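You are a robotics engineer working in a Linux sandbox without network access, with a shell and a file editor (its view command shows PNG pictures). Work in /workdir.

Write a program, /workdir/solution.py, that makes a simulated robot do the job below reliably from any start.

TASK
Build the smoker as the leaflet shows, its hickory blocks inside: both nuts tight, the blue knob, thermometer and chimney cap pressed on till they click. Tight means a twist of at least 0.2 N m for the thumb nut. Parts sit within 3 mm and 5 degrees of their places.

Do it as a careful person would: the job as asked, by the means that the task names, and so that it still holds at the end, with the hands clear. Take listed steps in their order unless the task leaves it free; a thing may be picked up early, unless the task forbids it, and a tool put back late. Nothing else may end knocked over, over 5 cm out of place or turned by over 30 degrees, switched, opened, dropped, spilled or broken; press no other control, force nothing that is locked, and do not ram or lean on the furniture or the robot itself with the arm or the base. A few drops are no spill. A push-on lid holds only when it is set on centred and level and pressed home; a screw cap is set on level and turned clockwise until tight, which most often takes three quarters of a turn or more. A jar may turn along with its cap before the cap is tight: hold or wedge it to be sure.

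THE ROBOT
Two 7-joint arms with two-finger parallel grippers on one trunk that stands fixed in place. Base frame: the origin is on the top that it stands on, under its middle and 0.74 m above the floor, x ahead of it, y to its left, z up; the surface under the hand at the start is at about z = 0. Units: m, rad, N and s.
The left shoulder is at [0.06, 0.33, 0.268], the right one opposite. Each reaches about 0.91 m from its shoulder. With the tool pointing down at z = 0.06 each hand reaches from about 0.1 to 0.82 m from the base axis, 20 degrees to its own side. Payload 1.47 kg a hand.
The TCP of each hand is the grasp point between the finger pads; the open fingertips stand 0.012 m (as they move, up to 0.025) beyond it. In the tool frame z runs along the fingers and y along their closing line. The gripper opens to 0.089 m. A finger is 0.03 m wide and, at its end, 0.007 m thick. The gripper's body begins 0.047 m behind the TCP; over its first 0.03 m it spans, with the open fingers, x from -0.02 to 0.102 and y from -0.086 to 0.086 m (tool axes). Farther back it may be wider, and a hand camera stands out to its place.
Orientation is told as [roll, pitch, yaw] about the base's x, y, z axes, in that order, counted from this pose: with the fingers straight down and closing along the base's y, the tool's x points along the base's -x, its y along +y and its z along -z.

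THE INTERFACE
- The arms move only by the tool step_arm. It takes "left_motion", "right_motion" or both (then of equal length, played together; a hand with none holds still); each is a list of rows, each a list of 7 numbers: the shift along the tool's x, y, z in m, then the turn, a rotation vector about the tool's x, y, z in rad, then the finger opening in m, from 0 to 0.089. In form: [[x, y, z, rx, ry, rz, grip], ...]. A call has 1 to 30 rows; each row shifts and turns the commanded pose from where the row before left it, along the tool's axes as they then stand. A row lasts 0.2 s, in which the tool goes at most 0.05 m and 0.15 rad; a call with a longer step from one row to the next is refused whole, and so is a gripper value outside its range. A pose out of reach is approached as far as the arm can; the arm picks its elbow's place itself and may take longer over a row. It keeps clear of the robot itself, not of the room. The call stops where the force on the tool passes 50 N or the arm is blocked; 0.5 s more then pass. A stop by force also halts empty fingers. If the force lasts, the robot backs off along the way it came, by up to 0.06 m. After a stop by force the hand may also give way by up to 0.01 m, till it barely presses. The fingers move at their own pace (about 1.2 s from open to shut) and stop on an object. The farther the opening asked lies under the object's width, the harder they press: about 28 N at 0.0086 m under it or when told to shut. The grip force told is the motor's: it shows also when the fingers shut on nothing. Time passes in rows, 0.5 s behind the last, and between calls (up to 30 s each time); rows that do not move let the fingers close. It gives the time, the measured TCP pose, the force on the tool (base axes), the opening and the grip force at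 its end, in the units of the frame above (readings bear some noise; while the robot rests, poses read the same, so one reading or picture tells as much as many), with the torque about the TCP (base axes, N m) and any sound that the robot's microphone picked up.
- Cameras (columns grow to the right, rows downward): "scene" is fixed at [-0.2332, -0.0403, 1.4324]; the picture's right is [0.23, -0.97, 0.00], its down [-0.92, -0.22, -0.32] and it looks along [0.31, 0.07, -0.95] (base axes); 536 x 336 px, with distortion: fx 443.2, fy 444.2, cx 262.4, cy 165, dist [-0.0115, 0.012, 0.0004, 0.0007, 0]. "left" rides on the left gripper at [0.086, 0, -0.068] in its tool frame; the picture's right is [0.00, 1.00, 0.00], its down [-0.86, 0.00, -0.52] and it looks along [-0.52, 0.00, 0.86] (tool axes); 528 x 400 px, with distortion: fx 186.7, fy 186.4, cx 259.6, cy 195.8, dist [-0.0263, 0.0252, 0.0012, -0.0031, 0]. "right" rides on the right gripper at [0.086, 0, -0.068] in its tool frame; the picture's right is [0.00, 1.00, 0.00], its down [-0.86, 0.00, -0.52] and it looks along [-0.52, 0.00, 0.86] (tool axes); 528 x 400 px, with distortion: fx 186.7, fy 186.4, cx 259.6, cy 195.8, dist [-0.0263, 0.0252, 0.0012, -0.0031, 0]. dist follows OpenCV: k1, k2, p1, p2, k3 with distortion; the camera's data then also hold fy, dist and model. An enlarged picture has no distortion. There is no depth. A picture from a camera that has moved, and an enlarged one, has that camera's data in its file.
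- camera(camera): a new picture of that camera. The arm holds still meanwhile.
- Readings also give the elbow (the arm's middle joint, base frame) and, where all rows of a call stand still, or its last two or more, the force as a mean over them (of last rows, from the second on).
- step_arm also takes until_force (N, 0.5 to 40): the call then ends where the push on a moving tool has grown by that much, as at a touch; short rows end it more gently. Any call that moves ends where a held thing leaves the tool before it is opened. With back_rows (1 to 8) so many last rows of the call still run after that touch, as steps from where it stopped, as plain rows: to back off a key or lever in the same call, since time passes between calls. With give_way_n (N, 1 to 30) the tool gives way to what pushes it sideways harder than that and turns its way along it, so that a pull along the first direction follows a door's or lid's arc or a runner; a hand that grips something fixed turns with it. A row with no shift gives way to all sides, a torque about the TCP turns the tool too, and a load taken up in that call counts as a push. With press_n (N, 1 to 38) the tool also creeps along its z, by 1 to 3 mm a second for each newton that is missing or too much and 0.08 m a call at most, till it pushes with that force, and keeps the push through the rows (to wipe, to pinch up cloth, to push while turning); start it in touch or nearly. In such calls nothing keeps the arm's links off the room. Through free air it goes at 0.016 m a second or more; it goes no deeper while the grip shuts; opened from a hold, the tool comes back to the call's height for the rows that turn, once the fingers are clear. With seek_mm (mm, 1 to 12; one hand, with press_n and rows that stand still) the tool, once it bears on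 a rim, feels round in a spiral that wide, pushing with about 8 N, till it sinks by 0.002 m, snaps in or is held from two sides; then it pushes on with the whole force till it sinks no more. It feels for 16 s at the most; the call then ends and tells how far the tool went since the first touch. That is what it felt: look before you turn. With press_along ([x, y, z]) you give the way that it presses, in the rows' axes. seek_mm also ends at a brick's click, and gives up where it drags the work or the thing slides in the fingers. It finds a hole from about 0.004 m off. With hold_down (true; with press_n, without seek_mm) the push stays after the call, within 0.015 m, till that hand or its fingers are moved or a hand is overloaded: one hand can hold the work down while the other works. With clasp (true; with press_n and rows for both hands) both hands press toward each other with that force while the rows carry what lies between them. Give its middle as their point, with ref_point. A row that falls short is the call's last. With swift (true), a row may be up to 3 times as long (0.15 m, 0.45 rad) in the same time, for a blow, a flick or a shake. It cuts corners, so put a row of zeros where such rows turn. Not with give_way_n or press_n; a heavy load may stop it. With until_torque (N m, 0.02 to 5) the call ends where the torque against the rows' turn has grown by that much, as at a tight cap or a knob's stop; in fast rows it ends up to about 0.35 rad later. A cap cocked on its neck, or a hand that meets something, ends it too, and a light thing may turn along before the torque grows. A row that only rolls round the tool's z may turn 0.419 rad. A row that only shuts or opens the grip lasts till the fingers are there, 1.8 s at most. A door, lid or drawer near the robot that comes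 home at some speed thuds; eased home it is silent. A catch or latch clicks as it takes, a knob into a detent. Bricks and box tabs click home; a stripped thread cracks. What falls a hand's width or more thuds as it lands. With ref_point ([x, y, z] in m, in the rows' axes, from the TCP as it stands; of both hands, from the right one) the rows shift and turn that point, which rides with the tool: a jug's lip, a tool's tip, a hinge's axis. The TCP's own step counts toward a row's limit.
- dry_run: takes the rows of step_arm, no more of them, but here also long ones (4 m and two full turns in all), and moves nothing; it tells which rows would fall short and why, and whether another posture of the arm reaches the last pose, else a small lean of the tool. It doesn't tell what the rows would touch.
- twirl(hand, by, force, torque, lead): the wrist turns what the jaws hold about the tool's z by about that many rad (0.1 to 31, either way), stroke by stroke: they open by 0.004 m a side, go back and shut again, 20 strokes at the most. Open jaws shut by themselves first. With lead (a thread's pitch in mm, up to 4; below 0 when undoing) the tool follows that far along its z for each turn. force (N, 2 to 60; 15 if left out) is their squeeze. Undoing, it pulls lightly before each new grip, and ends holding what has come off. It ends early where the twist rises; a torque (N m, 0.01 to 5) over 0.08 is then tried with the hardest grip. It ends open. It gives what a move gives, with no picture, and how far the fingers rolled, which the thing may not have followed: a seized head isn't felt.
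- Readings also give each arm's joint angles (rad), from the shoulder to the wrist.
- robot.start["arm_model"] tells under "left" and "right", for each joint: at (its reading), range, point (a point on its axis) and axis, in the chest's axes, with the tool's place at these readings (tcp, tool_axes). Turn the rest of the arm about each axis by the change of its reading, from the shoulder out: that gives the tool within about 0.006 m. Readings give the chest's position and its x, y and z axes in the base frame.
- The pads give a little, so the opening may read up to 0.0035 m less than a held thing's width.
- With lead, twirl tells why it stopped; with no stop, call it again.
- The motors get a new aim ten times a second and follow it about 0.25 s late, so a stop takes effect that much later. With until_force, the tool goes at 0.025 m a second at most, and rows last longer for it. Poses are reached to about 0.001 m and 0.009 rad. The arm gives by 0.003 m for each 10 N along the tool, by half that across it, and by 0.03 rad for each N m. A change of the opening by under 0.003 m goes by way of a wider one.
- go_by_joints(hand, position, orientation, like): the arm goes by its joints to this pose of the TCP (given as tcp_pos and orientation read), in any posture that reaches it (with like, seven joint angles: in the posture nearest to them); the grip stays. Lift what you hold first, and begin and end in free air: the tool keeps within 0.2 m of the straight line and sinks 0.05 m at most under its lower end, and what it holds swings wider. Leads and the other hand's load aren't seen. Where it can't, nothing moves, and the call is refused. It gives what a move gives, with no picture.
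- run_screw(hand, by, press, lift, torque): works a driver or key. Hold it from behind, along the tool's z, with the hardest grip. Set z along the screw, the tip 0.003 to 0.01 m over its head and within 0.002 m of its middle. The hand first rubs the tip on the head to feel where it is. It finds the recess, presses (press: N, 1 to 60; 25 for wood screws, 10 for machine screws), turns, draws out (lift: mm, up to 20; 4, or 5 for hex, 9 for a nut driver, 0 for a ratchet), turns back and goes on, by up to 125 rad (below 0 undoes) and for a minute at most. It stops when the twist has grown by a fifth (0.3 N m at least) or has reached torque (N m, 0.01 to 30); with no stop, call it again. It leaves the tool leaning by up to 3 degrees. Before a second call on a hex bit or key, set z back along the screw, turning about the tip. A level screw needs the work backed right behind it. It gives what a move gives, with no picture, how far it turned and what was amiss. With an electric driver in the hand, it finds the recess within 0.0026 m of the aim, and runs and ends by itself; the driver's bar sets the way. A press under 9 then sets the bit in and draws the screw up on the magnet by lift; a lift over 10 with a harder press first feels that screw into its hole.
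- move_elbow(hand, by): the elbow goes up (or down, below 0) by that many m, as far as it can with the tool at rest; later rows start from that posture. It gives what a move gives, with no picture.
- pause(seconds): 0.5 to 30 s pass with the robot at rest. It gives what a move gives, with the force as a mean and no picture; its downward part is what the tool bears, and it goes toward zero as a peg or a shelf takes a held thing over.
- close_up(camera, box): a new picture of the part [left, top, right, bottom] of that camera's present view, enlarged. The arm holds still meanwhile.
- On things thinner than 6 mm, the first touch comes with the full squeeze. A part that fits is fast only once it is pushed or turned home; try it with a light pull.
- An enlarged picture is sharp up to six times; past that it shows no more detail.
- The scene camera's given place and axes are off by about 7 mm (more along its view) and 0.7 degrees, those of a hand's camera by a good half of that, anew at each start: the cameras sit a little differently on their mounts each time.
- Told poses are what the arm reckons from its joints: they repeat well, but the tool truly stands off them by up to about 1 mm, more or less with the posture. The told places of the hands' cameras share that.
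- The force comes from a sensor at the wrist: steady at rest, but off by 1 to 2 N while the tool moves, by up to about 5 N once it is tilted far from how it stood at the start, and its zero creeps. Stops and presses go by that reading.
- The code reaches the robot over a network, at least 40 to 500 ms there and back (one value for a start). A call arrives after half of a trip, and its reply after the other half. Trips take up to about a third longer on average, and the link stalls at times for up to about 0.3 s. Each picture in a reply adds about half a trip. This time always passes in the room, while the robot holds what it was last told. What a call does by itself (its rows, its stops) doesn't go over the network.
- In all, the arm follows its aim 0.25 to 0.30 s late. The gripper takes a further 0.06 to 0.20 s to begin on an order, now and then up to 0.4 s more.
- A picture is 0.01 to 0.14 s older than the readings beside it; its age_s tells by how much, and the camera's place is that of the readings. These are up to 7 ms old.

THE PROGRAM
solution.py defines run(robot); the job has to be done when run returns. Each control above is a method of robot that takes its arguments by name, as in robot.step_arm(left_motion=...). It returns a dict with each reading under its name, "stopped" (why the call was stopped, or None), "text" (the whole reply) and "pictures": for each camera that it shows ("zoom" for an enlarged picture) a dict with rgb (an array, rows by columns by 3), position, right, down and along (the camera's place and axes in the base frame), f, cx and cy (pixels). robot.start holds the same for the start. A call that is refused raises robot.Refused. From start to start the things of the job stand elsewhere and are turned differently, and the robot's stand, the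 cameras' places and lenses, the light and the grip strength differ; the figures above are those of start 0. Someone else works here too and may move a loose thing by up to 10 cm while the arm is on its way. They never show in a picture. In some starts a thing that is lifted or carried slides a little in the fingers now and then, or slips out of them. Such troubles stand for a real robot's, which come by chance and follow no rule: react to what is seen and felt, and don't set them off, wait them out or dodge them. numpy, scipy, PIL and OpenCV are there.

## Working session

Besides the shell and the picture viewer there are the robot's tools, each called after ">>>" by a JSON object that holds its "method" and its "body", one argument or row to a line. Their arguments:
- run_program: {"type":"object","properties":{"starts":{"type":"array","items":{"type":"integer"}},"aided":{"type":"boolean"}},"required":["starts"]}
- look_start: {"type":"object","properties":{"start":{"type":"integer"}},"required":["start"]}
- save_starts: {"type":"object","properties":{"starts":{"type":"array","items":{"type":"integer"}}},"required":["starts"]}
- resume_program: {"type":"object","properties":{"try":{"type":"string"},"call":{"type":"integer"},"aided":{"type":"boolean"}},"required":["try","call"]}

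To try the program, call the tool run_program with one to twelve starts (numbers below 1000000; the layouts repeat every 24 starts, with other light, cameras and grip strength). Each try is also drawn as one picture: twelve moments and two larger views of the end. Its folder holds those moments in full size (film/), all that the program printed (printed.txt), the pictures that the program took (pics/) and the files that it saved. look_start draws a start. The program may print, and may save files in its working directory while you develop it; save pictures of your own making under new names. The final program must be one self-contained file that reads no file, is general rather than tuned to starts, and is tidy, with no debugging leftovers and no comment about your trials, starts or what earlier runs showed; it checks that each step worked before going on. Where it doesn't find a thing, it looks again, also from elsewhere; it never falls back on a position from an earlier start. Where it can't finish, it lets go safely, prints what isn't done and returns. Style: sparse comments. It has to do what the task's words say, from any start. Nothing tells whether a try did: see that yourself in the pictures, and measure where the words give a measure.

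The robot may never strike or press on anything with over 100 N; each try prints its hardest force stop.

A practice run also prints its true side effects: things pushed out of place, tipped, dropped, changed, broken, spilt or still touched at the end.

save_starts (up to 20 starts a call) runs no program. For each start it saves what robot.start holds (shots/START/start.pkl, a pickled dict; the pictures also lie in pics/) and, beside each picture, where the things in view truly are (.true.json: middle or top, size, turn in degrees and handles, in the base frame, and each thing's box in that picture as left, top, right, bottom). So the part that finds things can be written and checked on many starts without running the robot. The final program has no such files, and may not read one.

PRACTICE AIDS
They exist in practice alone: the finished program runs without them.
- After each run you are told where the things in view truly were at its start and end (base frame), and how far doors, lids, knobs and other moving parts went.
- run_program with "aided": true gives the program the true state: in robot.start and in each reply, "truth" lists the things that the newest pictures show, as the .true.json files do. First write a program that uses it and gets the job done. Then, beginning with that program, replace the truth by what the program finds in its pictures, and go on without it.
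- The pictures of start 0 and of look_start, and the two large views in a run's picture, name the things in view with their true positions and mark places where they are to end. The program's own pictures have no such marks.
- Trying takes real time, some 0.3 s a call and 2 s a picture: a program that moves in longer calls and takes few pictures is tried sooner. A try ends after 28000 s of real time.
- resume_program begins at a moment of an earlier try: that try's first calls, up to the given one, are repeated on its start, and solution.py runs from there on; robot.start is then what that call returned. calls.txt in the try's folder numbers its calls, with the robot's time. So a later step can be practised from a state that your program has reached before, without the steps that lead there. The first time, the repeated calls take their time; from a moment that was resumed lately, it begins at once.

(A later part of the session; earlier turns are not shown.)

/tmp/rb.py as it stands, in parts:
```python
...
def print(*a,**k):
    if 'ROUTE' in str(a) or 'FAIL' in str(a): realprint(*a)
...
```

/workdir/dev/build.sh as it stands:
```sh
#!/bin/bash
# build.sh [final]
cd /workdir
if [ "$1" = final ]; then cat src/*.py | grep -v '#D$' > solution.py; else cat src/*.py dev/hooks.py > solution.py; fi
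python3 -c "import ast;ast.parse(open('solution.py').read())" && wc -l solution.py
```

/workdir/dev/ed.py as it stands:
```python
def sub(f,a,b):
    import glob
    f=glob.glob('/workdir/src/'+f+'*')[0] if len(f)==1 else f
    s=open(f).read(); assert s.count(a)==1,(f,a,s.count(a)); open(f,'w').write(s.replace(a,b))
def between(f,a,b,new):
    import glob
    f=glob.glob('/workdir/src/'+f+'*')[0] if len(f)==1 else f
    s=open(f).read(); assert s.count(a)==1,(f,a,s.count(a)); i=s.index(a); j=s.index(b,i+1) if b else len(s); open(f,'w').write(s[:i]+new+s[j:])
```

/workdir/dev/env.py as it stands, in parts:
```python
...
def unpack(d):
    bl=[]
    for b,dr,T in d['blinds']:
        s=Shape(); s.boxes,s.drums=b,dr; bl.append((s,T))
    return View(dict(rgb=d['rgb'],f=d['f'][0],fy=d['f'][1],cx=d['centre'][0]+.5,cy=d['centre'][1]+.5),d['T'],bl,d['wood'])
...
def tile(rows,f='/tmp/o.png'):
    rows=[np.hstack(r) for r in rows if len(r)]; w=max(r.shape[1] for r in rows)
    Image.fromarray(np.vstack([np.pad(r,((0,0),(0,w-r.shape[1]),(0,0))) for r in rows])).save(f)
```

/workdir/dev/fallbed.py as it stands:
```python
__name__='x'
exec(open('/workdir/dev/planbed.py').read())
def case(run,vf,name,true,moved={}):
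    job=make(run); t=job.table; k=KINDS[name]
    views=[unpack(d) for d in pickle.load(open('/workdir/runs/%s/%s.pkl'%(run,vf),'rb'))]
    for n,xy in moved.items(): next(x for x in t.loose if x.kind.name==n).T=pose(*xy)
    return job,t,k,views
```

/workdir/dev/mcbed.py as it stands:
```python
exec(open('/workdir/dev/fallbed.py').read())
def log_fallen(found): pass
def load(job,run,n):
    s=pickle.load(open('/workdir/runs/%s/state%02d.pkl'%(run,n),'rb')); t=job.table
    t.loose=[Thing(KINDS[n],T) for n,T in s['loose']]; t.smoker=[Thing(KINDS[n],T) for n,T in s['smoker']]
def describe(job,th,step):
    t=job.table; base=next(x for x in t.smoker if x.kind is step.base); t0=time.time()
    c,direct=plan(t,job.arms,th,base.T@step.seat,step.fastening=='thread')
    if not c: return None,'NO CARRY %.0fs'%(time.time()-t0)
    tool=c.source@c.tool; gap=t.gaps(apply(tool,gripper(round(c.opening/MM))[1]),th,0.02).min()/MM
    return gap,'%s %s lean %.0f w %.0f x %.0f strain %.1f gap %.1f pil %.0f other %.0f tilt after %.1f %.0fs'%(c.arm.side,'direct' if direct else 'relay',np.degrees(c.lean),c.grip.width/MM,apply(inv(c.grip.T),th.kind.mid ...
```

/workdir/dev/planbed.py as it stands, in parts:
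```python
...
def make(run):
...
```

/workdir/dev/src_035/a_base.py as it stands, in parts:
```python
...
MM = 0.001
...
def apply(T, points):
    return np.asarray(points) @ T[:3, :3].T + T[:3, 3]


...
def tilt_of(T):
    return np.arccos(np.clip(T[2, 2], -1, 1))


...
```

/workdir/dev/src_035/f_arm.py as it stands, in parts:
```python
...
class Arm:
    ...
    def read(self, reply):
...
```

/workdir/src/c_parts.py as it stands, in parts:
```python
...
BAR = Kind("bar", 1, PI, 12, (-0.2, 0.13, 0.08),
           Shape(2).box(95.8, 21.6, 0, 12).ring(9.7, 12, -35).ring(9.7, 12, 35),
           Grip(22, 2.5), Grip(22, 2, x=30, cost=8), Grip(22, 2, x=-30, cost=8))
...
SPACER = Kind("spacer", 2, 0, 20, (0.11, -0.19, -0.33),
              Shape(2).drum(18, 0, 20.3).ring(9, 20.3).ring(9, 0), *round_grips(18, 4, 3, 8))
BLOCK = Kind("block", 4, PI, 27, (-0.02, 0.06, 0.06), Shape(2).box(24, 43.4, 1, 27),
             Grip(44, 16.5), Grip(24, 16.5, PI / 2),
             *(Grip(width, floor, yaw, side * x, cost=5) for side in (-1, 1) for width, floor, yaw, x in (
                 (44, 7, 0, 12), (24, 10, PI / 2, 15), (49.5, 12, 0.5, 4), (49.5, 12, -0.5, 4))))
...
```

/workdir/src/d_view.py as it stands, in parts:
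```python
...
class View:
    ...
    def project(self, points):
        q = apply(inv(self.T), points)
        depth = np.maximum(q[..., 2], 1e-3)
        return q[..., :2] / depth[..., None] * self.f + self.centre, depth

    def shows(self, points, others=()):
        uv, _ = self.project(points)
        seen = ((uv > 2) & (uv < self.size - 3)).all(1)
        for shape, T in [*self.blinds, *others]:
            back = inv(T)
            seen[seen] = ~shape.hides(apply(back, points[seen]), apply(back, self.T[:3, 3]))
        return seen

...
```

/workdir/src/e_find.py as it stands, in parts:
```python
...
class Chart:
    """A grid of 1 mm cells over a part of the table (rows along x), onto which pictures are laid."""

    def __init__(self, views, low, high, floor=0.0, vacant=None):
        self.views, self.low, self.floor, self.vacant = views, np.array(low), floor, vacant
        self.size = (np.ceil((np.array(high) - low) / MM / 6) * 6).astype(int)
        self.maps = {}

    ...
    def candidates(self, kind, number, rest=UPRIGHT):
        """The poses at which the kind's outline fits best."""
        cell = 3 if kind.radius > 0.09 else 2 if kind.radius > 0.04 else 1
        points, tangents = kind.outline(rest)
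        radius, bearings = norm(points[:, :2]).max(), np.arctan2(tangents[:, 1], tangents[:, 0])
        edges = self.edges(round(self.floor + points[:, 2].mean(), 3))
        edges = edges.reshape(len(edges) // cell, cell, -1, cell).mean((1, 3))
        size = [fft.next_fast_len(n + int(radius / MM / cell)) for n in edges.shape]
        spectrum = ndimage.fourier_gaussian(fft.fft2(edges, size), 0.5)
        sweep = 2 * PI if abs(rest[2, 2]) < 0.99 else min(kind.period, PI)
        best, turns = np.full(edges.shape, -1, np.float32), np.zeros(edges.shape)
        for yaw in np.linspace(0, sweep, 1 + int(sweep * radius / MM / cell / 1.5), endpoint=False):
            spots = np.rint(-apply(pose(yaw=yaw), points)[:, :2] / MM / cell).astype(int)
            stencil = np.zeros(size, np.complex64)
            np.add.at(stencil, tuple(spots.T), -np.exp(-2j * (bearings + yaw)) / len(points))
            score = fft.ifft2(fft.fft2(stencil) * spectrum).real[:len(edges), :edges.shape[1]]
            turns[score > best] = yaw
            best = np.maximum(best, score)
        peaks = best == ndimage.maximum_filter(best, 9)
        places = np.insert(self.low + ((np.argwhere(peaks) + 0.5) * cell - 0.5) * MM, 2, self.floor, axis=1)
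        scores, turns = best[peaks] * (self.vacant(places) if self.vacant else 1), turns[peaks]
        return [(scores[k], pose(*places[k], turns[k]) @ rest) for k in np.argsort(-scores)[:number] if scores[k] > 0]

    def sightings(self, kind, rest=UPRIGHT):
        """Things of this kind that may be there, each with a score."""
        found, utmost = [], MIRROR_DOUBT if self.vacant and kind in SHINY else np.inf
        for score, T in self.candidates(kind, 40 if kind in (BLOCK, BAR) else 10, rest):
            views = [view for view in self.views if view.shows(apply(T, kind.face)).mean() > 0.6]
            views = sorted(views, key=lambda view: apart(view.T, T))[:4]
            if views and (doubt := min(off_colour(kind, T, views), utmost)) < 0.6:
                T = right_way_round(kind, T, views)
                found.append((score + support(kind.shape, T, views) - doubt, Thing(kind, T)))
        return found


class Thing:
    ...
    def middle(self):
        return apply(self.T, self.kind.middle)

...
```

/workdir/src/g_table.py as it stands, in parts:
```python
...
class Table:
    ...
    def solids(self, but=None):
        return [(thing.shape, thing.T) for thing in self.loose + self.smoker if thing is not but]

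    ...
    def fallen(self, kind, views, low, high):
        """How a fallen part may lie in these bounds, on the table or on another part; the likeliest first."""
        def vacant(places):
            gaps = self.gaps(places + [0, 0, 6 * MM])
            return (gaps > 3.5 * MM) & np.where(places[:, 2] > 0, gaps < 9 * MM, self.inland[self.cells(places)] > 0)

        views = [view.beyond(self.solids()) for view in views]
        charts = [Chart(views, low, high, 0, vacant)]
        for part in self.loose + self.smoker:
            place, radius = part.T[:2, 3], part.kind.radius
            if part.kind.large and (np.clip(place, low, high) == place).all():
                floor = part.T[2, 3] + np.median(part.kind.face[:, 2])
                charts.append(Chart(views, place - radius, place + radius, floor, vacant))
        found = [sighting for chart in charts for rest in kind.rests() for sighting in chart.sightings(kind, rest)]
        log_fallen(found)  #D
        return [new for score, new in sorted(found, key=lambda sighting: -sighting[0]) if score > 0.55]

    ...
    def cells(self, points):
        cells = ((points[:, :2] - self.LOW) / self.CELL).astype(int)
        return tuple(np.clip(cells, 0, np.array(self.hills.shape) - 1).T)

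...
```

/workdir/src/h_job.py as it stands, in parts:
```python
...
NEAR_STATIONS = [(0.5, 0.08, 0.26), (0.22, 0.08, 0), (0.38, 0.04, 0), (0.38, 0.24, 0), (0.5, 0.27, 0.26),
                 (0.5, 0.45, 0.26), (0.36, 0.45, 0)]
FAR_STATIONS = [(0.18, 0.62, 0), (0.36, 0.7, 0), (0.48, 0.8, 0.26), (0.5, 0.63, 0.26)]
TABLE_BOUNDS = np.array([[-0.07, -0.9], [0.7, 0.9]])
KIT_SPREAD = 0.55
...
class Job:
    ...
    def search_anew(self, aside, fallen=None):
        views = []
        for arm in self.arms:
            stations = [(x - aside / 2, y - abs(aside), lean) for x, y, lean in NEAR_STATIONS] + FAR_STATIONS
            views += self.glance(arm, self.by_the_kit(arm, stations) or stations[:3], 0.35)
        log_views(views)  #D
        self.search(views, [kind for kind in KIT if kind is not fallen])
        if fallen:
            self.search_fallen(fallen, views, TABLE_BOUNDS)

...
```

```bash
cd /workdir && cat > /tmp/e5.py <<'E'
exec(open('dev/ed.py').read())
sub('h','''            stations = [(x - aside / 2, y - abs(aside), lean) for x, y, lean in NEAR_STATIONS] + FAR_STATIONS
''','''            stations = [(x - aside / 2, y - abs(aside), lean) for x, y, lean in NEAR_STATIONS] + FAR_STATIONS
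            corners = apply(self.table.smoker[0].T, SMOKER_CORNERS) if fallen else []
            stations += [(x, y * arm.outward, 0) for x, y, _ in corners if y * arm.outward > -0.12]
''')
sub('h','''TABLE_BOUNDS = ''','''SMOKER_CORNERS = np.array(list(product((-0.13, 0.13), (-0.11, 0.11), [0])))
TABLE_BOUNDS = ''')
E
python3 /tmp/e5.py; dev/build.sh && python3 dev/undef.py; for r in 168 176 181; do python3 - <<E
import pickle
for n in (11,12):
    try: print($r,n,pickle.load(open('/workdir/runs/035_start$r/state%02d.pkl'%n,'rb'))['calls'])
    except Exception as e: pass
E
done; grep -n "TROUBLE" runs/035_start175/log.txt runs/035_start177/log.txt | cut -c1-200; dev/lg 035_start175 8 9 200; dev/lg 035_start177 8 9 200
```

```text
1978 solution.py
unused set()
attrs never read {'__getattr__'}
attrs never set {'CELL', 'LOW', 'HIGH'}
long lines []
168 11 319
168 12 370
176 11 570
176 12 590
181 11 295
runs/035_start175/log.txt:117:[270 469 915] TROUBLE the grate does not go into its place [] [317.4 165.7 160.3]
runs/035_start177/log.txt:120:[278 433 826] TROUBLE the grate does not go into its place [] [313.2 279.6 160.8]
 STEP 8
 PLAN grate [0.432, 0.351] left lean 0 w 0.004 direct 0.012 0.09
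 fit046_smoker_body [0.2 0. 0. 0. 0. 2.4] sup 0.783 0.825 [ 310.6 124.5 -1572.8]
 fit047_measure_grate [ 0. 0.8 0. 0. 0. -2.6] sup 0.605 col 0.006
 gripped 4.0 [0.1 0. 0. ]
 fit048_load_grate [-0.4 -0.6 -0. -0. -0. 4.2] sup 0.723 y -0.14
 fit049_load_grate [-0. -0.5 0.9 -6. -0. 0. ] sup 0.726 y -0.14
 fit050_smoker_body [ 0.06 -0.09 0. 0. 0. -0.34] sup 0.699 0.677 [ 310.5 124.4 -1573.2]
 touch 5 [-1.2 0.4 5.4 1. 7. -4. ] [ 0.6 0. -0.4] [': F']
 SLID [-0. 3.7 1.9 17.9 0. -0. ] 136.778 98.68 123.358
 fit051_load_grate [-0. 3.7 1.9 17.9 0. -0. ] sup 0.704 y -0.12
 fit052_load_grate [ 0. -4.3 -0.8 -24.4 -0. 0. ] sup 0.745 y -0.12
 fit053_smoker_body [ 0.12 -0.01 0. 0. 0. -0.21] sup 0.671 0.647 [ 310.5 124.3 -1573.4]
 touch 5 [-0.8 -0.3 20.9 -2.1 -0. -1.8] [ 0.2 0.1 -0.6] [': F']
 SLID [ -0. 1.5 -0.9 -46.2 -0. 0. ] 136.778 100.013 128.486
 fit054_load_grate [ -0. 1.5 -0.9 -46.2 -0. 0. ] sup 0.735 y -0.12
 seek [ -0.7 1.7 17.5 -50.3 0. -1.8] [0. 0.4 0.9] []
 touch 5 [ 0.1 -0.7 16.1 2. -0.1 2. ] [ 0.3 0.2 -0.9] [': F']
 SLID [ -0. -0.4 0.3 -52.9 -0. 0. ] 136.778 82.412 133.385
 fit055_load_grate [ -0. -0.4 0.3 -52.9 -0. 0. ] sup 0.751 y -0.119
 fit056_load_grate [ 0. -1.9 -0.2 11.3 0. -0. ] sup 0.664 y -0.119
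 fit057_smoker_body [ 0.06 -0.14 0. 0. 0. -1.43] sup 0.605 0.662 [ 310.4 124.3 -1574.8]
 touch 5 [-0.8 -0.3 21.2 -2.2 -0. -0.4] [ 0. 0. -0.2] [': F']
 fit058_load_grate [ 0. -1.7 -0. 6.9 0. -0. ] sup 0.727 y -0.119
 seek [-1.1 -0.2 20.4 -7.2 0. -2.4] [-0.7 -0.5 2.7] []
 touch 5 [ 0.1 0.6 -0.2 7. -2. 1.8] [ 0.2 0.1 -1. ] [': F']
 SLID [ 0. -8.7 2.4 -379.3 -0.3 0. ] 136.778 11.765 86.992
 fit059_load_grate [ 0. -8.7 2.4 -379.3 -0.3 0. ] sup 0.663 y -0.118
 TROUBLE the grate does not go into its place [] [317.4 165.7 160.3]
 search lid 1.33 pipe 1.63 cap 1.72 spacer 1.61 spacer 1.58 | rest | missing ['grate']
 fallen 1.49 (438 351 12) 0 | 1.06 (437 339 12) 0 | 1.04 (439 363 12) 0 | 0.77 (437 327 12) 0 | 0.74 (439 376 12) 0 | 0.66 (436 314 12) 0
 CLOSE close061_grate [437.9 350.9 13.1] tilt 0.446 sup 0.605 hue 0.006 3 [(1, 477), (0, 481), (0, 203), (6, 219), (1, 233), (6, 203), (1, 128), (8, 164), (1, 125), (8, 118)]
 PLAN grate [0.438, 0.351] left lean 0 w 0.004 direct 0.011 2.673
 fit062_smoker_body [-0.22 -0.17 0. 0. 0. 1.17] sup 0.676 0.707 [ 310.2 124.5 -1573.6]
 fit063_measure_grate [-0.2 0.81 0. 0. 0. -1.85] sup 0.584 col 0.022
 gripped 4.0 [ 0.3 0.1 -0.1]
 fit064_load_grate [ 0.5 -0.6 0. -0. 0. 2.3] sup 0.716 y -0.133
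 fit065_load_grate [ 0. -0.33 0.76 0.45 0. 0. ] sup 0.734 y -0.133
 fit066_smoker_body [ 0.1 -0.04 0. 0. 0. -0.03] sup 0.609 0.574 [ 310.2 124.4 -1573.7]
 touch 5 [ 0.4 0.9 0.1 2. -2. 2.3] [0.3 0. 0.4] [': F']
 fit067_load_grate [0. 0.11 0.89 0.74 0. 0. ] sup 0.716 y -0.133
 fit068_measure_grate [-0.4 0.5 0. 0. 0. 3.1] sup 0.724 col 0.103
 STEP 9
 STEP 8
 PLAN grate [0.387, 0.441] left lean 0 w 0.004 direct 0.061 0.051
 fit046_smoker_body [0.22 1.41 0. 0. 0. 1.45] sup 0.531 0.559 [ 315.5 239.6 -1578.6]
 fit047_measure_grate [0.8 1.5 0. 0. 0. 3.1] sup 0.575 col 0.01
 gripped 3.8 [ 0.4 -0.5 0.6]
 fit048_load_grate [ 0.7 -0.8 -0. -0. 0. -8.3] sup 0.631 y -0.742
 fit049_load_grate [ 0. -0.8 2.3 6.1 0. 0. ] sup 0.697 y -0.742
 fit050_smoker_body [ 0.77 -0.42 0. 0. 0. -1.37] sup 0.574 0.557 [ 315.1 238.8 -1580. ]
 touch 5 [ 0.3 -0.8 5.8 0. -2. 3.1] [ 0.3 -0.6 0.5] [': F']
 fit051_load_grate [-0. -0. 2.3 30. 0.1 0.1] sup 0.639 y -0.742
 seek [ 1.2 -0.2 0. 0. -4. -0.9] [-1.5 5.6 3.8] []
 touch 5 [ 0.03 -0. 0. -0.01 2. -1. ] [0. 0.3 1.2] [': F']
 SLID [-0. 1.7 2.3 28.3 0.1 0.1] 104.992 51.937 91.842
 fit052_load_grate [-0. 1.7 2.3 28.3 0.1 0.1] sup 0.666 y -0.753
 seek [-0. 1.9 2.3 28.3 0.1 0.1] [-1.9 6. 3.6] []
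 touch 5 [0. 0.1 2.3 0. 0. 0. ] [0.5 3.5 0.8] [': F']
 fit053_load_grate [ 0. -0.6 0.3 -7.5 -0. -0. ] sup 0.694 y -0.753
 fit054_load_grate [ 0. -2.5 0.1 -21.3 -0.1 -0. ] sup 0.704 y -0.753
 fit055_smoker_body [0.33 0. 0. 0. 0. 1.01] sup 0.554 0.534 [ 315. 238.5 -1579. ]
 touch 5 [ 0.2 -0.3 20.4 -5.7 4. -2. ] [ 0.2 -1. 0.3] [': F']
 SLID [ 0. -2.4 0.2 -17.6 -0.1 -0. ] 104.992 107.847 136.491
 fit056_load_grate [ 0. -2.4 0.2 -17.6 -0.1 -0. ] sup 0.722 y -0.752
 fit057_load_grate [ 0. -0.1 -0. -4.2 -0. -0. ] sup 0.687 y -0.752
 fit058_smoker_body [-0.05 0.24 0. 0. 0. -0.1 ] sup 0.549 0.584 [ 315.3 238.5 -1579.1]
 touch 5 [ 0. -0.8 8.4 -1.3 0. -1.8] [ 0.4 -0.5 1.1] [': F']
 fit059_load_grate [ -0. 2.7 -1.1 -62.8 -0.3 -0.1] sup 0.618 y -0.752
 seek [ 1.5 -0.8 2.8 -1.3 -5. -0.8] [0.8 8.6 2.7] []
 touch 5 [-0. 0.1 2.8 -1. 4. -2. ] [1.1 3.2 1.3] [': F']
 fit060_load_grate [0. 0.04 0.46 1.91 0.01 0. ] sup 0.688 y -0.752
 seek [-0.1 0.3 3. -0. 0. -1. ] [1.5 8.4 1. ] []
 touch 5 [-0. 0.4 2.5 -0. 4. -0. ] [1.1 3.4 0.9] [': F']
 fit061_load_grate [0. 0. 0.4 2.4 0. 0. ] sup 0.691 y -0.752
 TROUBLE the grate does not go into its place [] [313.2 279.6 160.8]
 search lid 1.20 pipe 1.43 cap 1.66 nut 1.61 nut 1.55 spacer 1.55 | rest | missing ['grate']
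 fallen 1.47 (388 441 12) 0 | 1.09 (384 429 12) 0 | 1.06 (391 453 12) 0 | 0.88 (381 417 12) 0 | 0.83 (395 465 12) 0 | 0.71 (378 405 12) 0
 CLOSE close063_grate [387.8 441.9 13.3] tilt 0.188 sup 0.549 hue 0.004 3 [(0, 393), (0, 393), (2, 163), (5, 131), (2, 191), (0, 196)]
 PLAN grate [0.388, 0.442] left lean 0 w 0.004 direct 0.061 3.951
 fit064_smoker_body [-1.8 -0.8 0. 0. 0. 2. ] sup 0.484 0.511 [ 314.5 240.4 -1577. ]
 fit065_measure_grate [0.1 1. 0. 0. 0. 4.5] sup 0.587 col 0.006
 gripped 3.8 [ 0.4 -0.6 0.5]
 fit066_load_grate [ 0.31 -0.86 -0. 0. 0. -1.92] sup 0.642 y -0.732
 SLID [ 0. -0.8 -6. -17. -0.1 0. ] 108.287 19.842 124.983
 fit067_load_grate [ 0. -0.8 -6. -17. -0.1 0. ] sup 0.67 y -0.744
 fit068_smoker_body [ 1.47 -0.04 0. 0. 0. 1.95] sup 0.519 0.504 [ 314.4 238.9 -1575.1]
 touch 5 [-0.4 0.4 1.6 -7. 2. 0.1] [ 0. -0.5 0.9] [': F']
 fit069_load_grate [-0. 0.3 1. 21.6 0.1 -0. ] sup 0.697 y -0.744
 fit070_measure_grate [-0.5 2.1 0. 0. 0. 3.9] sup 0.695 col 0.089
 STEP 9
```

```bash
cd /workdir && echo "{'state':'/workdir/runs/035_start168/state12.pkl','stop':13}" > dev/opt.txt
```

```text
(no output)
```

>>> {"method": "resume_program", "body": {
  "try": "035_start168",
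  "call": 370
}}

```text
start 168: the program ran to its end; ended at 1177 s after 237 calls; force stops 0; side effects: none; picture: runs/036_start168/film.png
truly, at the start (base frame, m): smoker firebox middle [0.288, 0.025, 0.024], turned -90.0 degrees; wood pan middle [0.419, -0.104, 0.009], turned -94.0 degrees; hickory block middle [0.281, 0.172, 0.014], turned 176.0 degrees; hickory block middle [0.24, -0.163, 0.014], turned -173.0 degrees; hickory block middle [0.087, -0.135, 0.014], turned 155.0 degrees; hickory block middle [0.468, 0.096, 0.014], turned -44.0 degrees; smoker body middle [0.355, -0.289, 0.035], turned 12.0 degrees; drip pan middle [0.513, -0.075, 0.015], turned -90.0 degrees; half grate middle [0.437, 0.366, 0.012], turned -178.0 degrees; half grate middle [0.463, 0.228, 0.012], turned -38.0 degrees; smoker lid middle [0.282, 0.332, 0.033], turned -97.0 degrees; handle spacer middle [0.083, 0.226, 0.01], turned 60.0 degrees; handle spacer middle [0.063, 0.15, 0.01], turned 124.0 degrees; wooden handle bar middle [0.623, -0.21, 0.006], turned 131.0 degrees; chimney pipe middle [0.419, 0.013, 0.028], turned -25.0 degrees; thumb nut middle [0.544, 0.339, 0.008], turned -179.0 degrees
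truly, at the end (base frame, m): smoker firebox middle [0.288, 0.025, 0.024], turned -90.0 degrees; wood pan middle [0.311, 0.024, 0.023], turned -90.0 degrees; hickory block middle [0.311, 0.071, 0.032], turned -90.0 degrees; hickory block middle [0.311, 0.038, 0.032], turned -90.0 degrees; smoker body middle [0.31, 0.025, 0.075], turned -89.0 degrees; drip pan middle [0.311, 0.024, 0.073], turned -89.0 degrees; half grate middle [0.311, -0.018, 0.102], turned -89.0 degrees; half grate middle [0.311, 0.067, 0.102], turned -89.0 degrees; smoker lid middle [0.309, 0.025, 0.136], turned -89.0 degrees; handle spacer middle [0.308, 0.061, 0.132], turned 90.0 degrees; handle spacer middle [0.195, 0.011, 0.008], turned -174.0 degrees; wooden handle bar middle [0.623, -0.21, 0.006], turned 131.0 degrees; chimney pipe middle [0.419, 0.013, 0.028], turned -25.0 degrees; thumb nut middle [0.544, 0.339, 0.008], turned -179.0 degrees; thumb nut middle [0.556, 0.398, 0.008], turned -68.0 degrees; chimney cap middle [0.153, -0.128, 0.015], turned -90.0 degrees
Stopped: no spacer was found. Not fitted: spacer, bar, nut, nut, thermometer, pipe, cap.
```

```bash
cd /workdir && cut -c1-260 runs/036_start168/log.txt
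```

```text
[371 0 746] STEP 12
[371 0 746] make way left 0.048 0.27 [0.46 0.33 0.32]
[390 711 786] make way right 0.154 0.27 [ 0.46 -0.33  0.32]
[413 742 848] search pipe 1.42 thermometer 1.30 cap 1.59 nut 1.55 nut 1.54 | rest block 0.71 firebox 0.70 | missing ['spacer']
[413 742 874] fallen 0.85 (314 -590 9) 90 | 0.75 (217 -589 9) 90 | 0.75 (360 -589 9) 90 | 0.69 (334 -584 9) 90 | 0.68 (241 -583 9) 90 | 0.59 (223 -560 9) 90
[424 795 928] CLOSE close002_spacer [ 335.8 -589.2   13.4] tilt 93.283 sup 0.409 hue 0.061 3 [(91, 9), (90, 3), (91, 10), (93, 12), (90, 7), (91, 4), (88, -1), (89, 3)]
[436 820 960] CLOSE close003_spacer [ 216.6 -589.9    9.3] tilt 90.046 sup 0.44 hue 0.054 3 [(90, 17), (96, 12), (87, 3), (93, 3), (88, 13), (84, 13), (91, -6), (90, -8)]
[448 842 987] CLOSE close004_spacer [ 363.8 -590.5    8.5] tilt 89.335 sup 0.446 hue 0.071 3 [(89, 17), (90, 17), (92, 17), (89, 19)]
[449 844 990] make way left 0.035 0.27 [0.46 0.33 0.32]
[468 868 1026] make way right 0.135 0.27 [ 0.46 -0.33  0.32]
[491 900 1084] search pipe 1.44 thermometer 1.34 cap 1.62 nut 1.54 nut 1.57 | rest block 0.81 block 0.77 drip pan 0.71 block 0.70 | missing ['spacer']
[491 900 1111] fallen 0.91 (341 -585 9) 90 | 0.85 (311 -583 9) 90 | 0.83 (332 -585 9) 90 | 0.81 (310 -592 9) 90 | 0.75 (359 -585 9) 90 | 0.74 (239 -586 9) 90
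[502 952 1176] CLOSE close006_spacer [ 360.2 -590.7   12. ] tilt 90.474 sup 0.39 hue 0.064 3 [(87, 7), (95, 8), (90, 5), (90, -2), (89, 12), (89, 13), (91, 7), (90, 14), (93, 6), (88, 7), (92, 6), (91, 6), (90, 1), (94, 5), (89, 8), (88, 7)]
[514 979 1216] CLOSE close007_spacer [ 316.6 -587.5   10.3] tilt 89.049 sup 0.35 hue 0.083 3 [(92, 5), (91, 3), (90, 9), (91, 6), (90, -5), (86, -4), (89, 9), (88, 1), (90, 2), (94, 4), (91, -4), (91, 0)]
[526 1005 1257] CLOSE close008_spacer [ 259.  -589.2   12.6] tilt 88.524 sup 0.348 hue 0.06 3 [(88, 4), (88, 8), (89, -2), (88, 1), (89, 2), (90, 4), (93, 4), (89, 9)]
[527 1010 1262] make way left 0.011 0.27 [0.46 0.33 0.32]
[547 1038 1307] make way right 0.125 0.27 [ 0.46 -0.33  0.32]
[570 1070 1377] search pipe 1.35 thermometer 1.35 cap 1.60 nut 1.54 nut 1.52 | rest block 0.81 block 0.76 block 0.70 | missing ['spacer']
[570 1070 1407] fallen 0.86 (314 -587 9) 90 | 0.86 (264 -588 9) 90 | 0.81 (241 -585 9) 90 | 0.79 (335 -585 9) 90 | 0.75 (365 -587 9) 90 | 0.74 (358 -585 9) 90
[581 1122 1469] CLOSE close010_spacer [ 315.3 -587.8   10.3] tilt 91.594 sup 0.338 hue 0.087 3 [(92, 5), (87, 4), (90, 4), (90, 2), (88, 5), (93, 4), (87, 1), (87, 2)]
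[593 1149 1509] CLOSE close011_spacer [ 245.4 -590.2   12.4] tilt 89.353 sup 0.368 hue 0.013 3 [(89, 5), (93, 5), (90, 6), (89, 8), (93, 6), (90, 4), (89, 2), (89, 6)]
[605 1171 1542] CLOSE close012_spacer [ 363.6 -590.8    9.4] tilt 90.661 sup 0.441 hue 0.078 3 [(90, 19), (90, 17), (89, 19), (89, 18), (91, 19), (91, 12), (90, -3), (90, -7)]
[605 1171 1542] GAVE UP no spacer was found
```

```bash
cd /workdir && cat > /tmp/t5.py <<'E'
exec(open('/workdir/dev/mcbed.py').read())
job=make('035_start168'); t=job.table; true=np.array([0.195,0.011,0.009])
for st in (11,12):
  load(job,'035_start168',st); print([(x.kind.name,(x.T[:3,3]/MM).round().tolist()) for x in t.loose+t.smoker[:2]])
rows=[]
for vf in ('035_start168/views079','036_start168/views001','036_start168/views005'):
    views=[unpack(d) for d in pickle.load(open('runs/%s.pkl'%vf,'rb'))]
    def log_fallen(found): print(' | '.join('%.2f (%.0f %.0f %.0f) %.0f' % (s, *t.middle() / MM, np.degrees(tilt_of(t.T))) for s, t in sorted(found, key=lambda x: -x[0])[:6]))
    t.fallen(SPACER,views,*(true[:2]+[[-.05],[.05]]))
    t.fallen(SPACER,views,*TABLE_BOUNDS)
    row=[]
    for v in views:
        if v.shows(true[None])[0]:
            u=v.project(true)[0].astype(int); im=np.pad(v.rgb,((40,40),(40,40),(0,0)))[u[1]:u[1]+80,u[0]:u[0]+80]; row.append(cv2.resize(im,None,fx=2,fy=2)); print((v.T[:2,3]/MM).round(),v.shows(true[None],t.solids()),end='')
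    rows.append(row); print()
tile(rows)
E
python3 /tmp/t5.py
```

```text
[('cap', [153.0, -128.0, 0.0]), ('nut', [543.0, 339.0, 0.0]), ('spacer', [83.0, 227.0, 0.0]), ('nut', [556.0, 398.0, 0.0]), ('spacer', [63.0, 151.0, 0.0]), ('pipe', [419.0, 13.0, 0.0]), ('thermometer', [143.0, 113.0, 0.0]), ('bar', [624.0, -210.0, 0.0]), ('firebox', [312.0, 25.0, 0.0]), ('knob', [224.0, 24.0, 20.0])]
[('nut', [543.0, 339.0, 0.0]), ('nut', [556.0, 398.0, 0.0]), ('bar', [624.0, -210.0, 0.0]), ('cap', [155.0, -128.0, 0.0]), ('pipe', [420.0, 13.0, 0.0]), ('thermometer', [143.0, 112.0, 0.0]), ('firebox', [311.0, 25.0, 0.0]), ('knob', [223.0, 25.0, 20.0])]
0.84 (191 11 9) 90 | 0.38 (219 58 9) 90 | 0.31 (192 5 10) 0 | 0.31 (195 33 9) 90 | 0.30 (180 11 9) 90 | 0.30 (197 35 9) 90
0.89 (313 -589 9) 90 | 0.83 (218 -590 9) 90 | 0.67 (240 -584 9) 90 | 0.64 (334 -584 9) 90 | 0.57 (234 -560 9) 90 | 0.57 (223 -565 9) 90
[207. -51.] [ True][365. -12.] [False][ 366. -212.] [False][206.  53.] [ True][365.  12.] [False][364. 213.] [False]
0.90 (195 11 9) 90 | 0.55 (195 12 10) 0 | 0.48 (191 4 10) 0 | 0.32 (196 35 9) 90 | 0.27 (180 13 9) 90 | 0.24 (179 5 9) 90
0.85 (314 -590 9) 90 | 0.75 (217 -589 9) 90 | 0.75 (360 -589 9) 90 | 0.69 (334 -584 9) 90 | 0.68 (241 -583 9) 90 | 0.59 (223 -560 9) 90
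[206. -52.] [ True][365. -12.] [False][ 366. -211.] [False][ 203. -107.] [ True][ 423. -105.] [False][206.  53.] [ True][366.  13.] [False][365. 213.] [False][201. 157.] [ True][420. 158.] [False][ 203. -103.] [ True][ 421. -102.] [False]
0.84 (191 11 9) 90 | 0.54 (195 13 10) 0 | 0.44 (191 4 10) 0 | 0.32 (179 11 9) 90 | 0.30 (194 32 9) 90 | 0.26 (199 -8 9) 90
0.91 (341 -585 9) 90 | 0.85 (311 -583 9) 90 | 0.83 (332 -585 9) 90 | 0.81 (310 -592 9) 90 | 0.75 (359 -585 9) 90 | 0.74 (239 -586 9) 90
[245. -32.] [ True][406.   8.] [False][ 405. -192.] [False][ 203. -106.] [ True][ 423. -105.] [False][246.  33.] [ True][404.  -7.] [False][405. 191.] [False][201. 157.] [ True][421. 158.] [False][ 203. -102.] [ True][ 421. -102.] [False]
```

View /tmp/o.png

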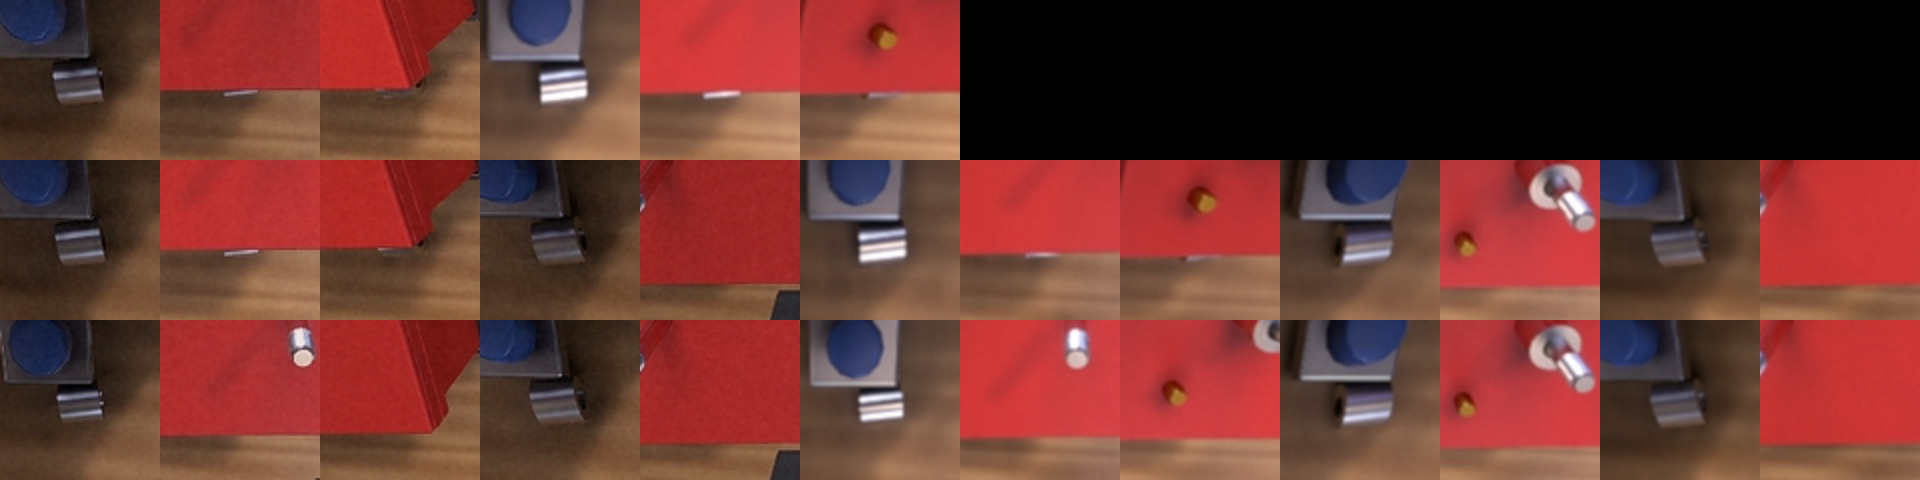

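View /workdir/runs/036_start168/close002_spacer.jpg

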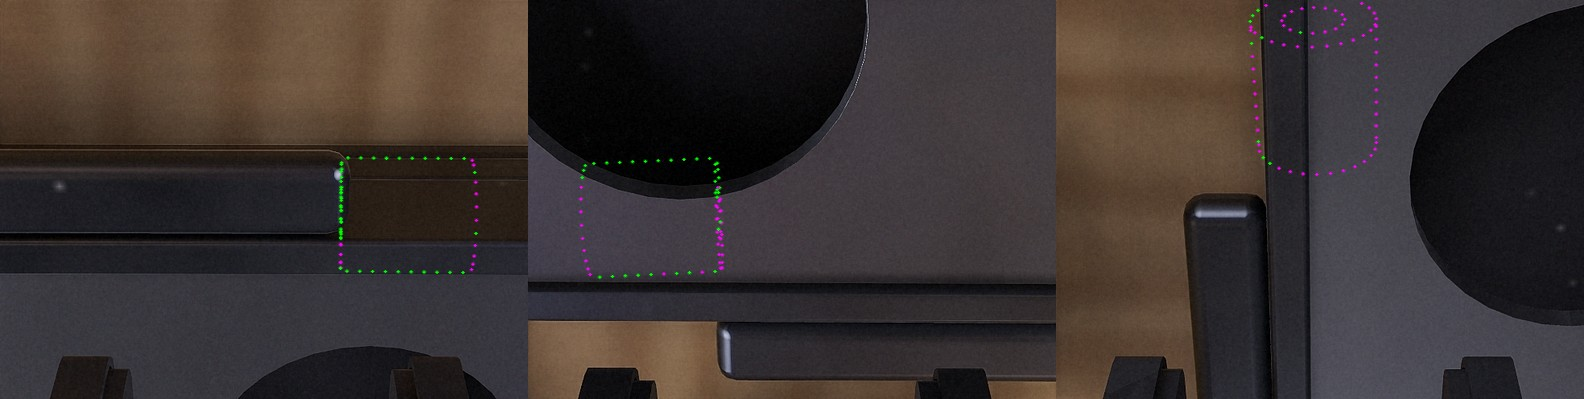

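```bash
cd /workdir && cat > /tmp/e6.py <<'E'
exec(open('dev/ed.py').read())
sub('g','''        def vacant(places):
            gaps = self.gaps(places + [0, 0, 6 * MM])
            return (gaps > 3.5 * MM) & np.where(places[:, 2] > 0, gaps < 9 * MM, self.inland[self.cells(places)] > 0)
''','''        def likely(places):
            gaps, inland = self.gaps(places + [0, 0, 6 * MM]), self.inland[self.cells(places)]
            on_table = (inland > 0) * np.minimum(0.4 + inland / 0.05, 1)
            return (gaps > 3.5 * MM) * np.where(places[:, 2] > 0, gaps < 9 * MM, on_table)
''')
sub('g','Chart(views, low, high, 0, vacant)','Chart(views, low, high, 0, likely)')
sub('g','floor, vacant))','floor, likely))')
sub('e','floor=0.0, vacant=None):','floor=0.0, likely=None):')
sub('e','self.vacant = views, np.array(low), floor, vacant','self.likely = views, np.array(low), floor, likely')
sub('e','(self.vacant(places) if self.vacant else 1)','(self.likely(places) if self.likely else 1)')
sub('e','if self.vacant and kind in SHINY','if self.likely and kind in SHINY')
sub('e','''        for score, T in self.candidates(kind, 40 if kind in (BLOCK, BAR) else 10, rest):
''','''        many = kind in (BLOCK, BAR) or self.likely and self.size.max() > 400
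        for score, T in self.candidates(kind, 40 if many else 10, rest):
''')
E
python3 /tmp/e6.py; grep -n vacant src/*; cat >> /tmp/t5.py <<'E'
print(t.inland[t.cells(np.array([[.314,-.59],[.217,-.589],[.334,-.584],[.234,-.56]]))])
E
time python3 /tmp/t5.py | grep -v True
```

```text
[('cap', [153.0, -128.0, 0.0]), ('nut', [543.0, 339.0, 0.0]), ('spacer', [83.0, 227.0, 0.0]), ('nut', [556.0, 398.0, 0.0]), ('spacer', [63.0, 151.0, 0.0]), ('pipe', [419.0, 13.0, 0.0]), ('thermometer', [143.0, 113.0, 0.0]), ('bar', [624.0, -210.0, 0.0]), ('firebox', [312.0, 25.0, 0.0]), ('knob', [224.0, 24.0, 20.0])]
[('nut', [543.0, 339.0, 0.0]), ('nut', [556.0, 398.0, 0.0]), ('bar', [624.0, -210.0, 0.0]), ('cap', [155.0, -128.0, 0.0]), ('pipe', [420.0, 13.0, 0.0]), ('thermometer', [143.0, 112.0, 0.0]), ('firebox', [311.0, 25.0, 0.0]), ('knob', [223.0, 25.0, 20.0])]
0.84 (191 11 9) 90 | 0.38 (219 58 9) 90 | 0.31 (192 5 10) 0 | 0.31 (195 33 9) 90 | 0.30 (180 11 9) 90 | 0.30 (197 35 9) 90
0.83 (191 11 9) 90 | 0.59 (334 -584 9) 90 | 0.56 (238 41 71) 90 | 0.53 (238 2 71) 90 | 0.44 (317 -558 9) 90 | 0.43 (322 -559 9) 90
0.90 (195 11 9) 90 | 0.55 (195 12 10) 0 | 0.48 (191 4 10) 0 | 0.32 (196 35 9) 90 | 0.27 (180 13 9) 90 | 0.24 (179 5 9) 90
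0.89 (195 11 9) 90 | 0.64 (334 -584 9) 90 | 0.60 (360 -589 9) 90 | 0.54 (195 12 10) 0 | 0.48 (323 -569 9) 90 | 0.45 (357 -569 9) 90
0.84 (191 11 9) 90 | 0.54 (195 13 10) 0 | 0.44 (191 4 10) 0 | 0.32 (179 11 9) 90 | 0.30 (194 32 9) 90 | 0.26 (199 -8 9) 90
0.85 (341 -585 9) 90 | 0.84 (191 11 9) 90 | 0.77 (332 -585 9) 90 | 0.65 (359 -585 9) 90 | 0.64 (351 -585 9) 90 | 0.56 (238 -1 71) 90
[0.01 0.01 0.02 0.01]
real	1m49.460s
user	1m48.182s
sys	0m0.623s
```

```bash
cd /workdir && dev/build.sh && python3 dev/undef.py | tail -1
```

```text
1980 solution.py
long lines []
```

>>> {"method": "resume_program", "body": {
  "try": "035_start168",
  "call": 370
}}

```text
start 168: the program ran to its end; ended at 991 s after 149 calls; force stops 0; side effects: none; picture: runs/037_start168/film.png
truly, at the start (base frame, m): smoker firebox middle [0.288, 0.025, 0.024], turned -90.0 degrees; wood pan middle [0.419, -0.104, 0.009], turned -94.0 degrees; hickory block middle [0.281, 0.172, 0.014], turned 176.0 degrees; hickory block middle [0.24, -0.163, 0.014], turned -173.0 degrees; hickory block middle [0.087, -0.135, 0.014], turned 155.0 degrees; hickory block middle [0.468, 0.096, 0.014], turned -44.0 degrees; smoker body middle [0.355, -0.289, 0.035], turned 12.0 degrees; drip pan middle [0.513, -0.075, 0.015], turned -90.0 degrees; half grate middle [0.437, 0.366, 0.012], turned -178.0 degrees; half grate middle [0.463, 0.228, 0.012], turned -38.0 degrees; smoker lid middle [0.282, 0.332, 0.033], turned -97.0 degrees; handle spacer middle [0.083, 0.226, 0.01], turned 60.0 degrees; handle spacer middle [0.063, 0.15, 0.01], turned 124.0 degrees; wooden handle bar middle [0.623, -0.21, 0.006], turned 131.0 degrees; chimney pipe middle [0.419, 0.013, 0.028],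 turned -25.0 degrees; thumb nut middle [0.544, 0.339, 0.008], turned -179.0 degrees
truly, at the end (base frame, m): smoker firebox middle [0.288, 0.025, 0.024], turned -90.0 degrees; smoker body middle [0.31, 0.025, 0.075], turned -89.0 degrees; smoker lid middle [0.309, 0.025, 0.136], turned -89.0 degrees; handle spacer middle [0.308, 0.061, 0.132], turned 90.0 degrees; handle spacer middle [0.31, -0.01, 0.132], turned 128.0 degrees; wooden handle bar middle [0.623, -0.21, 0.006], turned 131.0 degrees; chimney pipe middle [0.419, 0.013, 0.028], turned -25.0 degrees; thumb nut middle [0.544, 0.339, 0.008], turned -179.0 degrees; thumb nut middle [0.556, 0.398, 0.008], turned -68.0 degrees; chimney cap middle [0.153, -0.128, 0.015], turned -90.0 degrees; dial thermometer middle [0.143, 0.113, 0.01], turned 171.0 degrees; air knob middle [0.222, 0.025, 0.03], turned -152.0 degrees; yellow baby pepper middle [0.41, -0.427, 0.026], turned 127.0 degrees; green baby pepper middle [0.41, -0.51, 0.026], turned -159.0 degrees; red baby pepper middle [0.325, -0.427, 0.026], turned -85.0 degrees; red baby pepper middle [0.325, -0.51, 0.026], turned 90.0 degrees
```

```bash
cd /workdir && cut -c1-220 runs/037_start168/log.txt; echo "{'state':'/workdir/runs/035_start181/state11.pkl','stop':13}" > dev/opt.txt
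```

```text
[371 0 3] STEP 12
[371 0 3] make way left 0.048 0.27 [0.46 0.33 0.32]
[390 709 40] make way right 0.154 0.27 [ 0.46 -0.33  0.32]
[413 740 103] search pipe 1.49 thermometer 1.36 cap 1.60 nut 1.54 nut 1.53 | rest block 0.71 | missing ['spacer']
[413 740 140] fallen 0.88 (196 11 9) 90 | 0.68 (218 -589 9) 90 | 0.66 (314 -590 9) 90 | 0.63 (334 -590 9) 90 | 0.51 (241 -584 9) 90 | 0.46 (323 -569 9) 90
[413 740 143] make way left 0.011 0.27 [0.46 0.33 0.32]
[421 788 192] CLOSE close002_spacer [195.6  11.2   7.5] tilt 89.575 sup 0.907 hue 0.03 2 [(90, 21), (93, 19), (90, 21), (86, 12)]
[421 788 198] PLAN spacer [0.195, 0.021] right lean -11 w 0.02 RELAY 2.873 0.04
[426 803 212]   fit003_measure_spacer [-0.2 -0.   0.2 -0.  -7.2 -0. ] sup 0.821 col 0.007
[430 809 219] gripped 20.0 [ 0.2 -0.3  0.4]
[431 809 220]   fit004_load_spacer [ 0.9  0.2 -0.3 -0.  -9.1  0. ] sup 0.798 y 10.305
[436 821 248]   fit005_load_spacer [ 0.7 -0.4 -0.   2.  -1.4 -0. ] sup 0.884 y 10.305
[438 826 257] touch 5 [-0.5 -1.4 -0.6  0.  -1.3  2.1] [ 0.2 -0.2  0.4] ['stopped in row 12 (right hand): F']
[447 836 275] search pipe 1.66 cap 1.18 | rest  | missing ['spacer']
[447 836 284] fallen 1.12 (397 -117 9) 90 | 0.76 (385 -117 9) 90 | 0.56 (403 -118 9) 90 | 0.49 (183 -122 9) 90 | 0.48 (169 -100 9) 90 | 0.48 (410 -118 9) 90
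[447 836 285] make way right 0.012 0.267 [ 0.44 -0.45  0.32]
[459 874 333] CLOSE close007_spacer [ 394.4 -116.9    9.6] tilt 90.278 sup 0.783 hue 0.097 3 [(90, 69), (90, 69), (90, 69), (90, 69), (90, 69), (90, 69), (90, 69), (90, 69), (90, -11), (93, -17), (90, 69), (90, 69)]
[459 874 333] PLAN spacer [0.394, -0.107] right lean -32 w 0.018 RELAY 0.083 0.26
[459 874 333] make way left 0.045 0.27 [0.46 0.33 0.32]
[465 887 349]   fit008_measure_spacer [0.48 0.   0.57 0.   0.61 0.  ] sup 0.826 col 0.68
[469 893 356] gripped 16.4 [-0.1 -0.1  0.4]
[470 893 357]   fit009_load_spacer [ 0.14 -0.46  0.76  0.    1.12 -0.  ] sup 0.867 y 0.168
[475 903 374]   fit010_load_spacer [ 0.  -0.4 -1.2 -5.3 -0.  -0. ] sup 0.882 y 0.168
[477 908 383] touch 5 [-0.9  1.5  3.1 -2.   0.3 -3.9] [ 0.1 -0.5  0.4] ['stopped in row 11 (right hand): F']
[486 919 399] search pipe 1.61 cap 1.32 | rest  | missing ['spacer']
[486 919 408] fallen 1.61 (393 -122 10) 0 | 0.72 (394 -123 9) 90 | 0.54 (379 -69 130) 90 | 0.54 (364 -34 130) 90 | 0.51 (364 -42 130) 90 | 0.49 (364 -55 130) 90
[486 919 409] make way right 0.012 0.267 [ 0.44 -0.45  0.32]
[498 954 448] CLOSE close012_spacer [ 392.6 -121.5   10.9] tilt 0.452 sup 0.799 hue 0.046 3 [(0, 82), (0, 82), (90, -8), (91, -9), (98, -8), (90, -8)]
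[498 954 449] PLAN spacer [0.393, -0.122] left lean 0 w 0.018 direct 0.098 2.19
[503 965 463]   fit013_measure_spacer [ 0.75 -0.21  0.    0.    0.    0.  ] sup 0.767 col 0.406
[507 971 470] gripped 17.6 [-0.8  0.1  0.5]
[508 971 471]   fit014_load_spacer [ 0.31  0.21  0.    0.   -0.    0.  ] sup 0.844 y 0.051
[513 978 484]   fit015_load_spacer [ 0.1  0.  -0.   0.  -6.1 -0. ] sup 0.854 y 0.051
[514 978 486]   fit016_smoker_lid [-1.4 -2.6  0.   0.   0.  15.5] sup 0.581 0.589 [  308.7    26.4 -1560.5]
[516 987 498] touch 5 [-0.3  0.2  0.5 -0.  -3.  -1.7] [-1.3  0.5  0.2] ['stopped in row 30 (left hand): F']
[519 990 503]   fit017_measure_spacer [ 0.08 -0.23  0.    0.    0.    0.  ] sup 0.857 col 0.009
[519 990 503] STEP 13
```

```bash
cd /workdir && echo "{}" > dev/opt.txt && rm -rf dev/src_038 && cp -r src dev/src_038 && dev/build.sh final && python3 dev/undef.py; grep -n "log\b\|log_\|OPT\|DEV\|open(\|pickle\|hook" solution.py; grep -n "#" solution.py | cut -c1-170
```

```text
1837 solution.py
unused {'run'}
attrs never read {'force', 'lean'}
attrs never set {'LOW', 'CELL', 'HIGH'}
long lines []
423:        # Brightness, redness and yellowness, on a log scale so that exposure drops out of differences.
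425:        self.tone = cv2.GaussianBlur(np.log(self.rgb + np.float32(DARK)) @ mix.T, (0, 0), 0.6)
33:# ---------------------------------------------------------------- poses
102:# ---------------------------------------------------------------- shapes
241:# ---------------------------------------------------------------- the kit
411:# ---------------------------------------------------------------- fitting shapes to pictures
423:        # Brightness, redness and yellowness, on a log scale so that exposure drops out of differences.
611:# ---------------------------------------------------------------- searching the table
616:# Shiny parts mirror their surroundings, so an odd colour says little against them.
619:# A thin-walled shape fits nearly as well a wall's thickness aside.
785:# ---------------------------------------------------------------- the arms
1014:# ---------------------------------------------------------------- what stands where
1184:# How far the hand may lean as it sets a part down, with its camera on the low or on the high side.
1276:# ---------------------------------------------------------------- the job
1278:# Camera stations: x, y towards the arm's own side, and the lean that turns the view forward.
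1300:    # ---- moving about
1409:    # ---- finding the parts
1608:    # ---- handling the parts
1702:        # Opened wide, the fingers can wedge between the bars of a grate.
```

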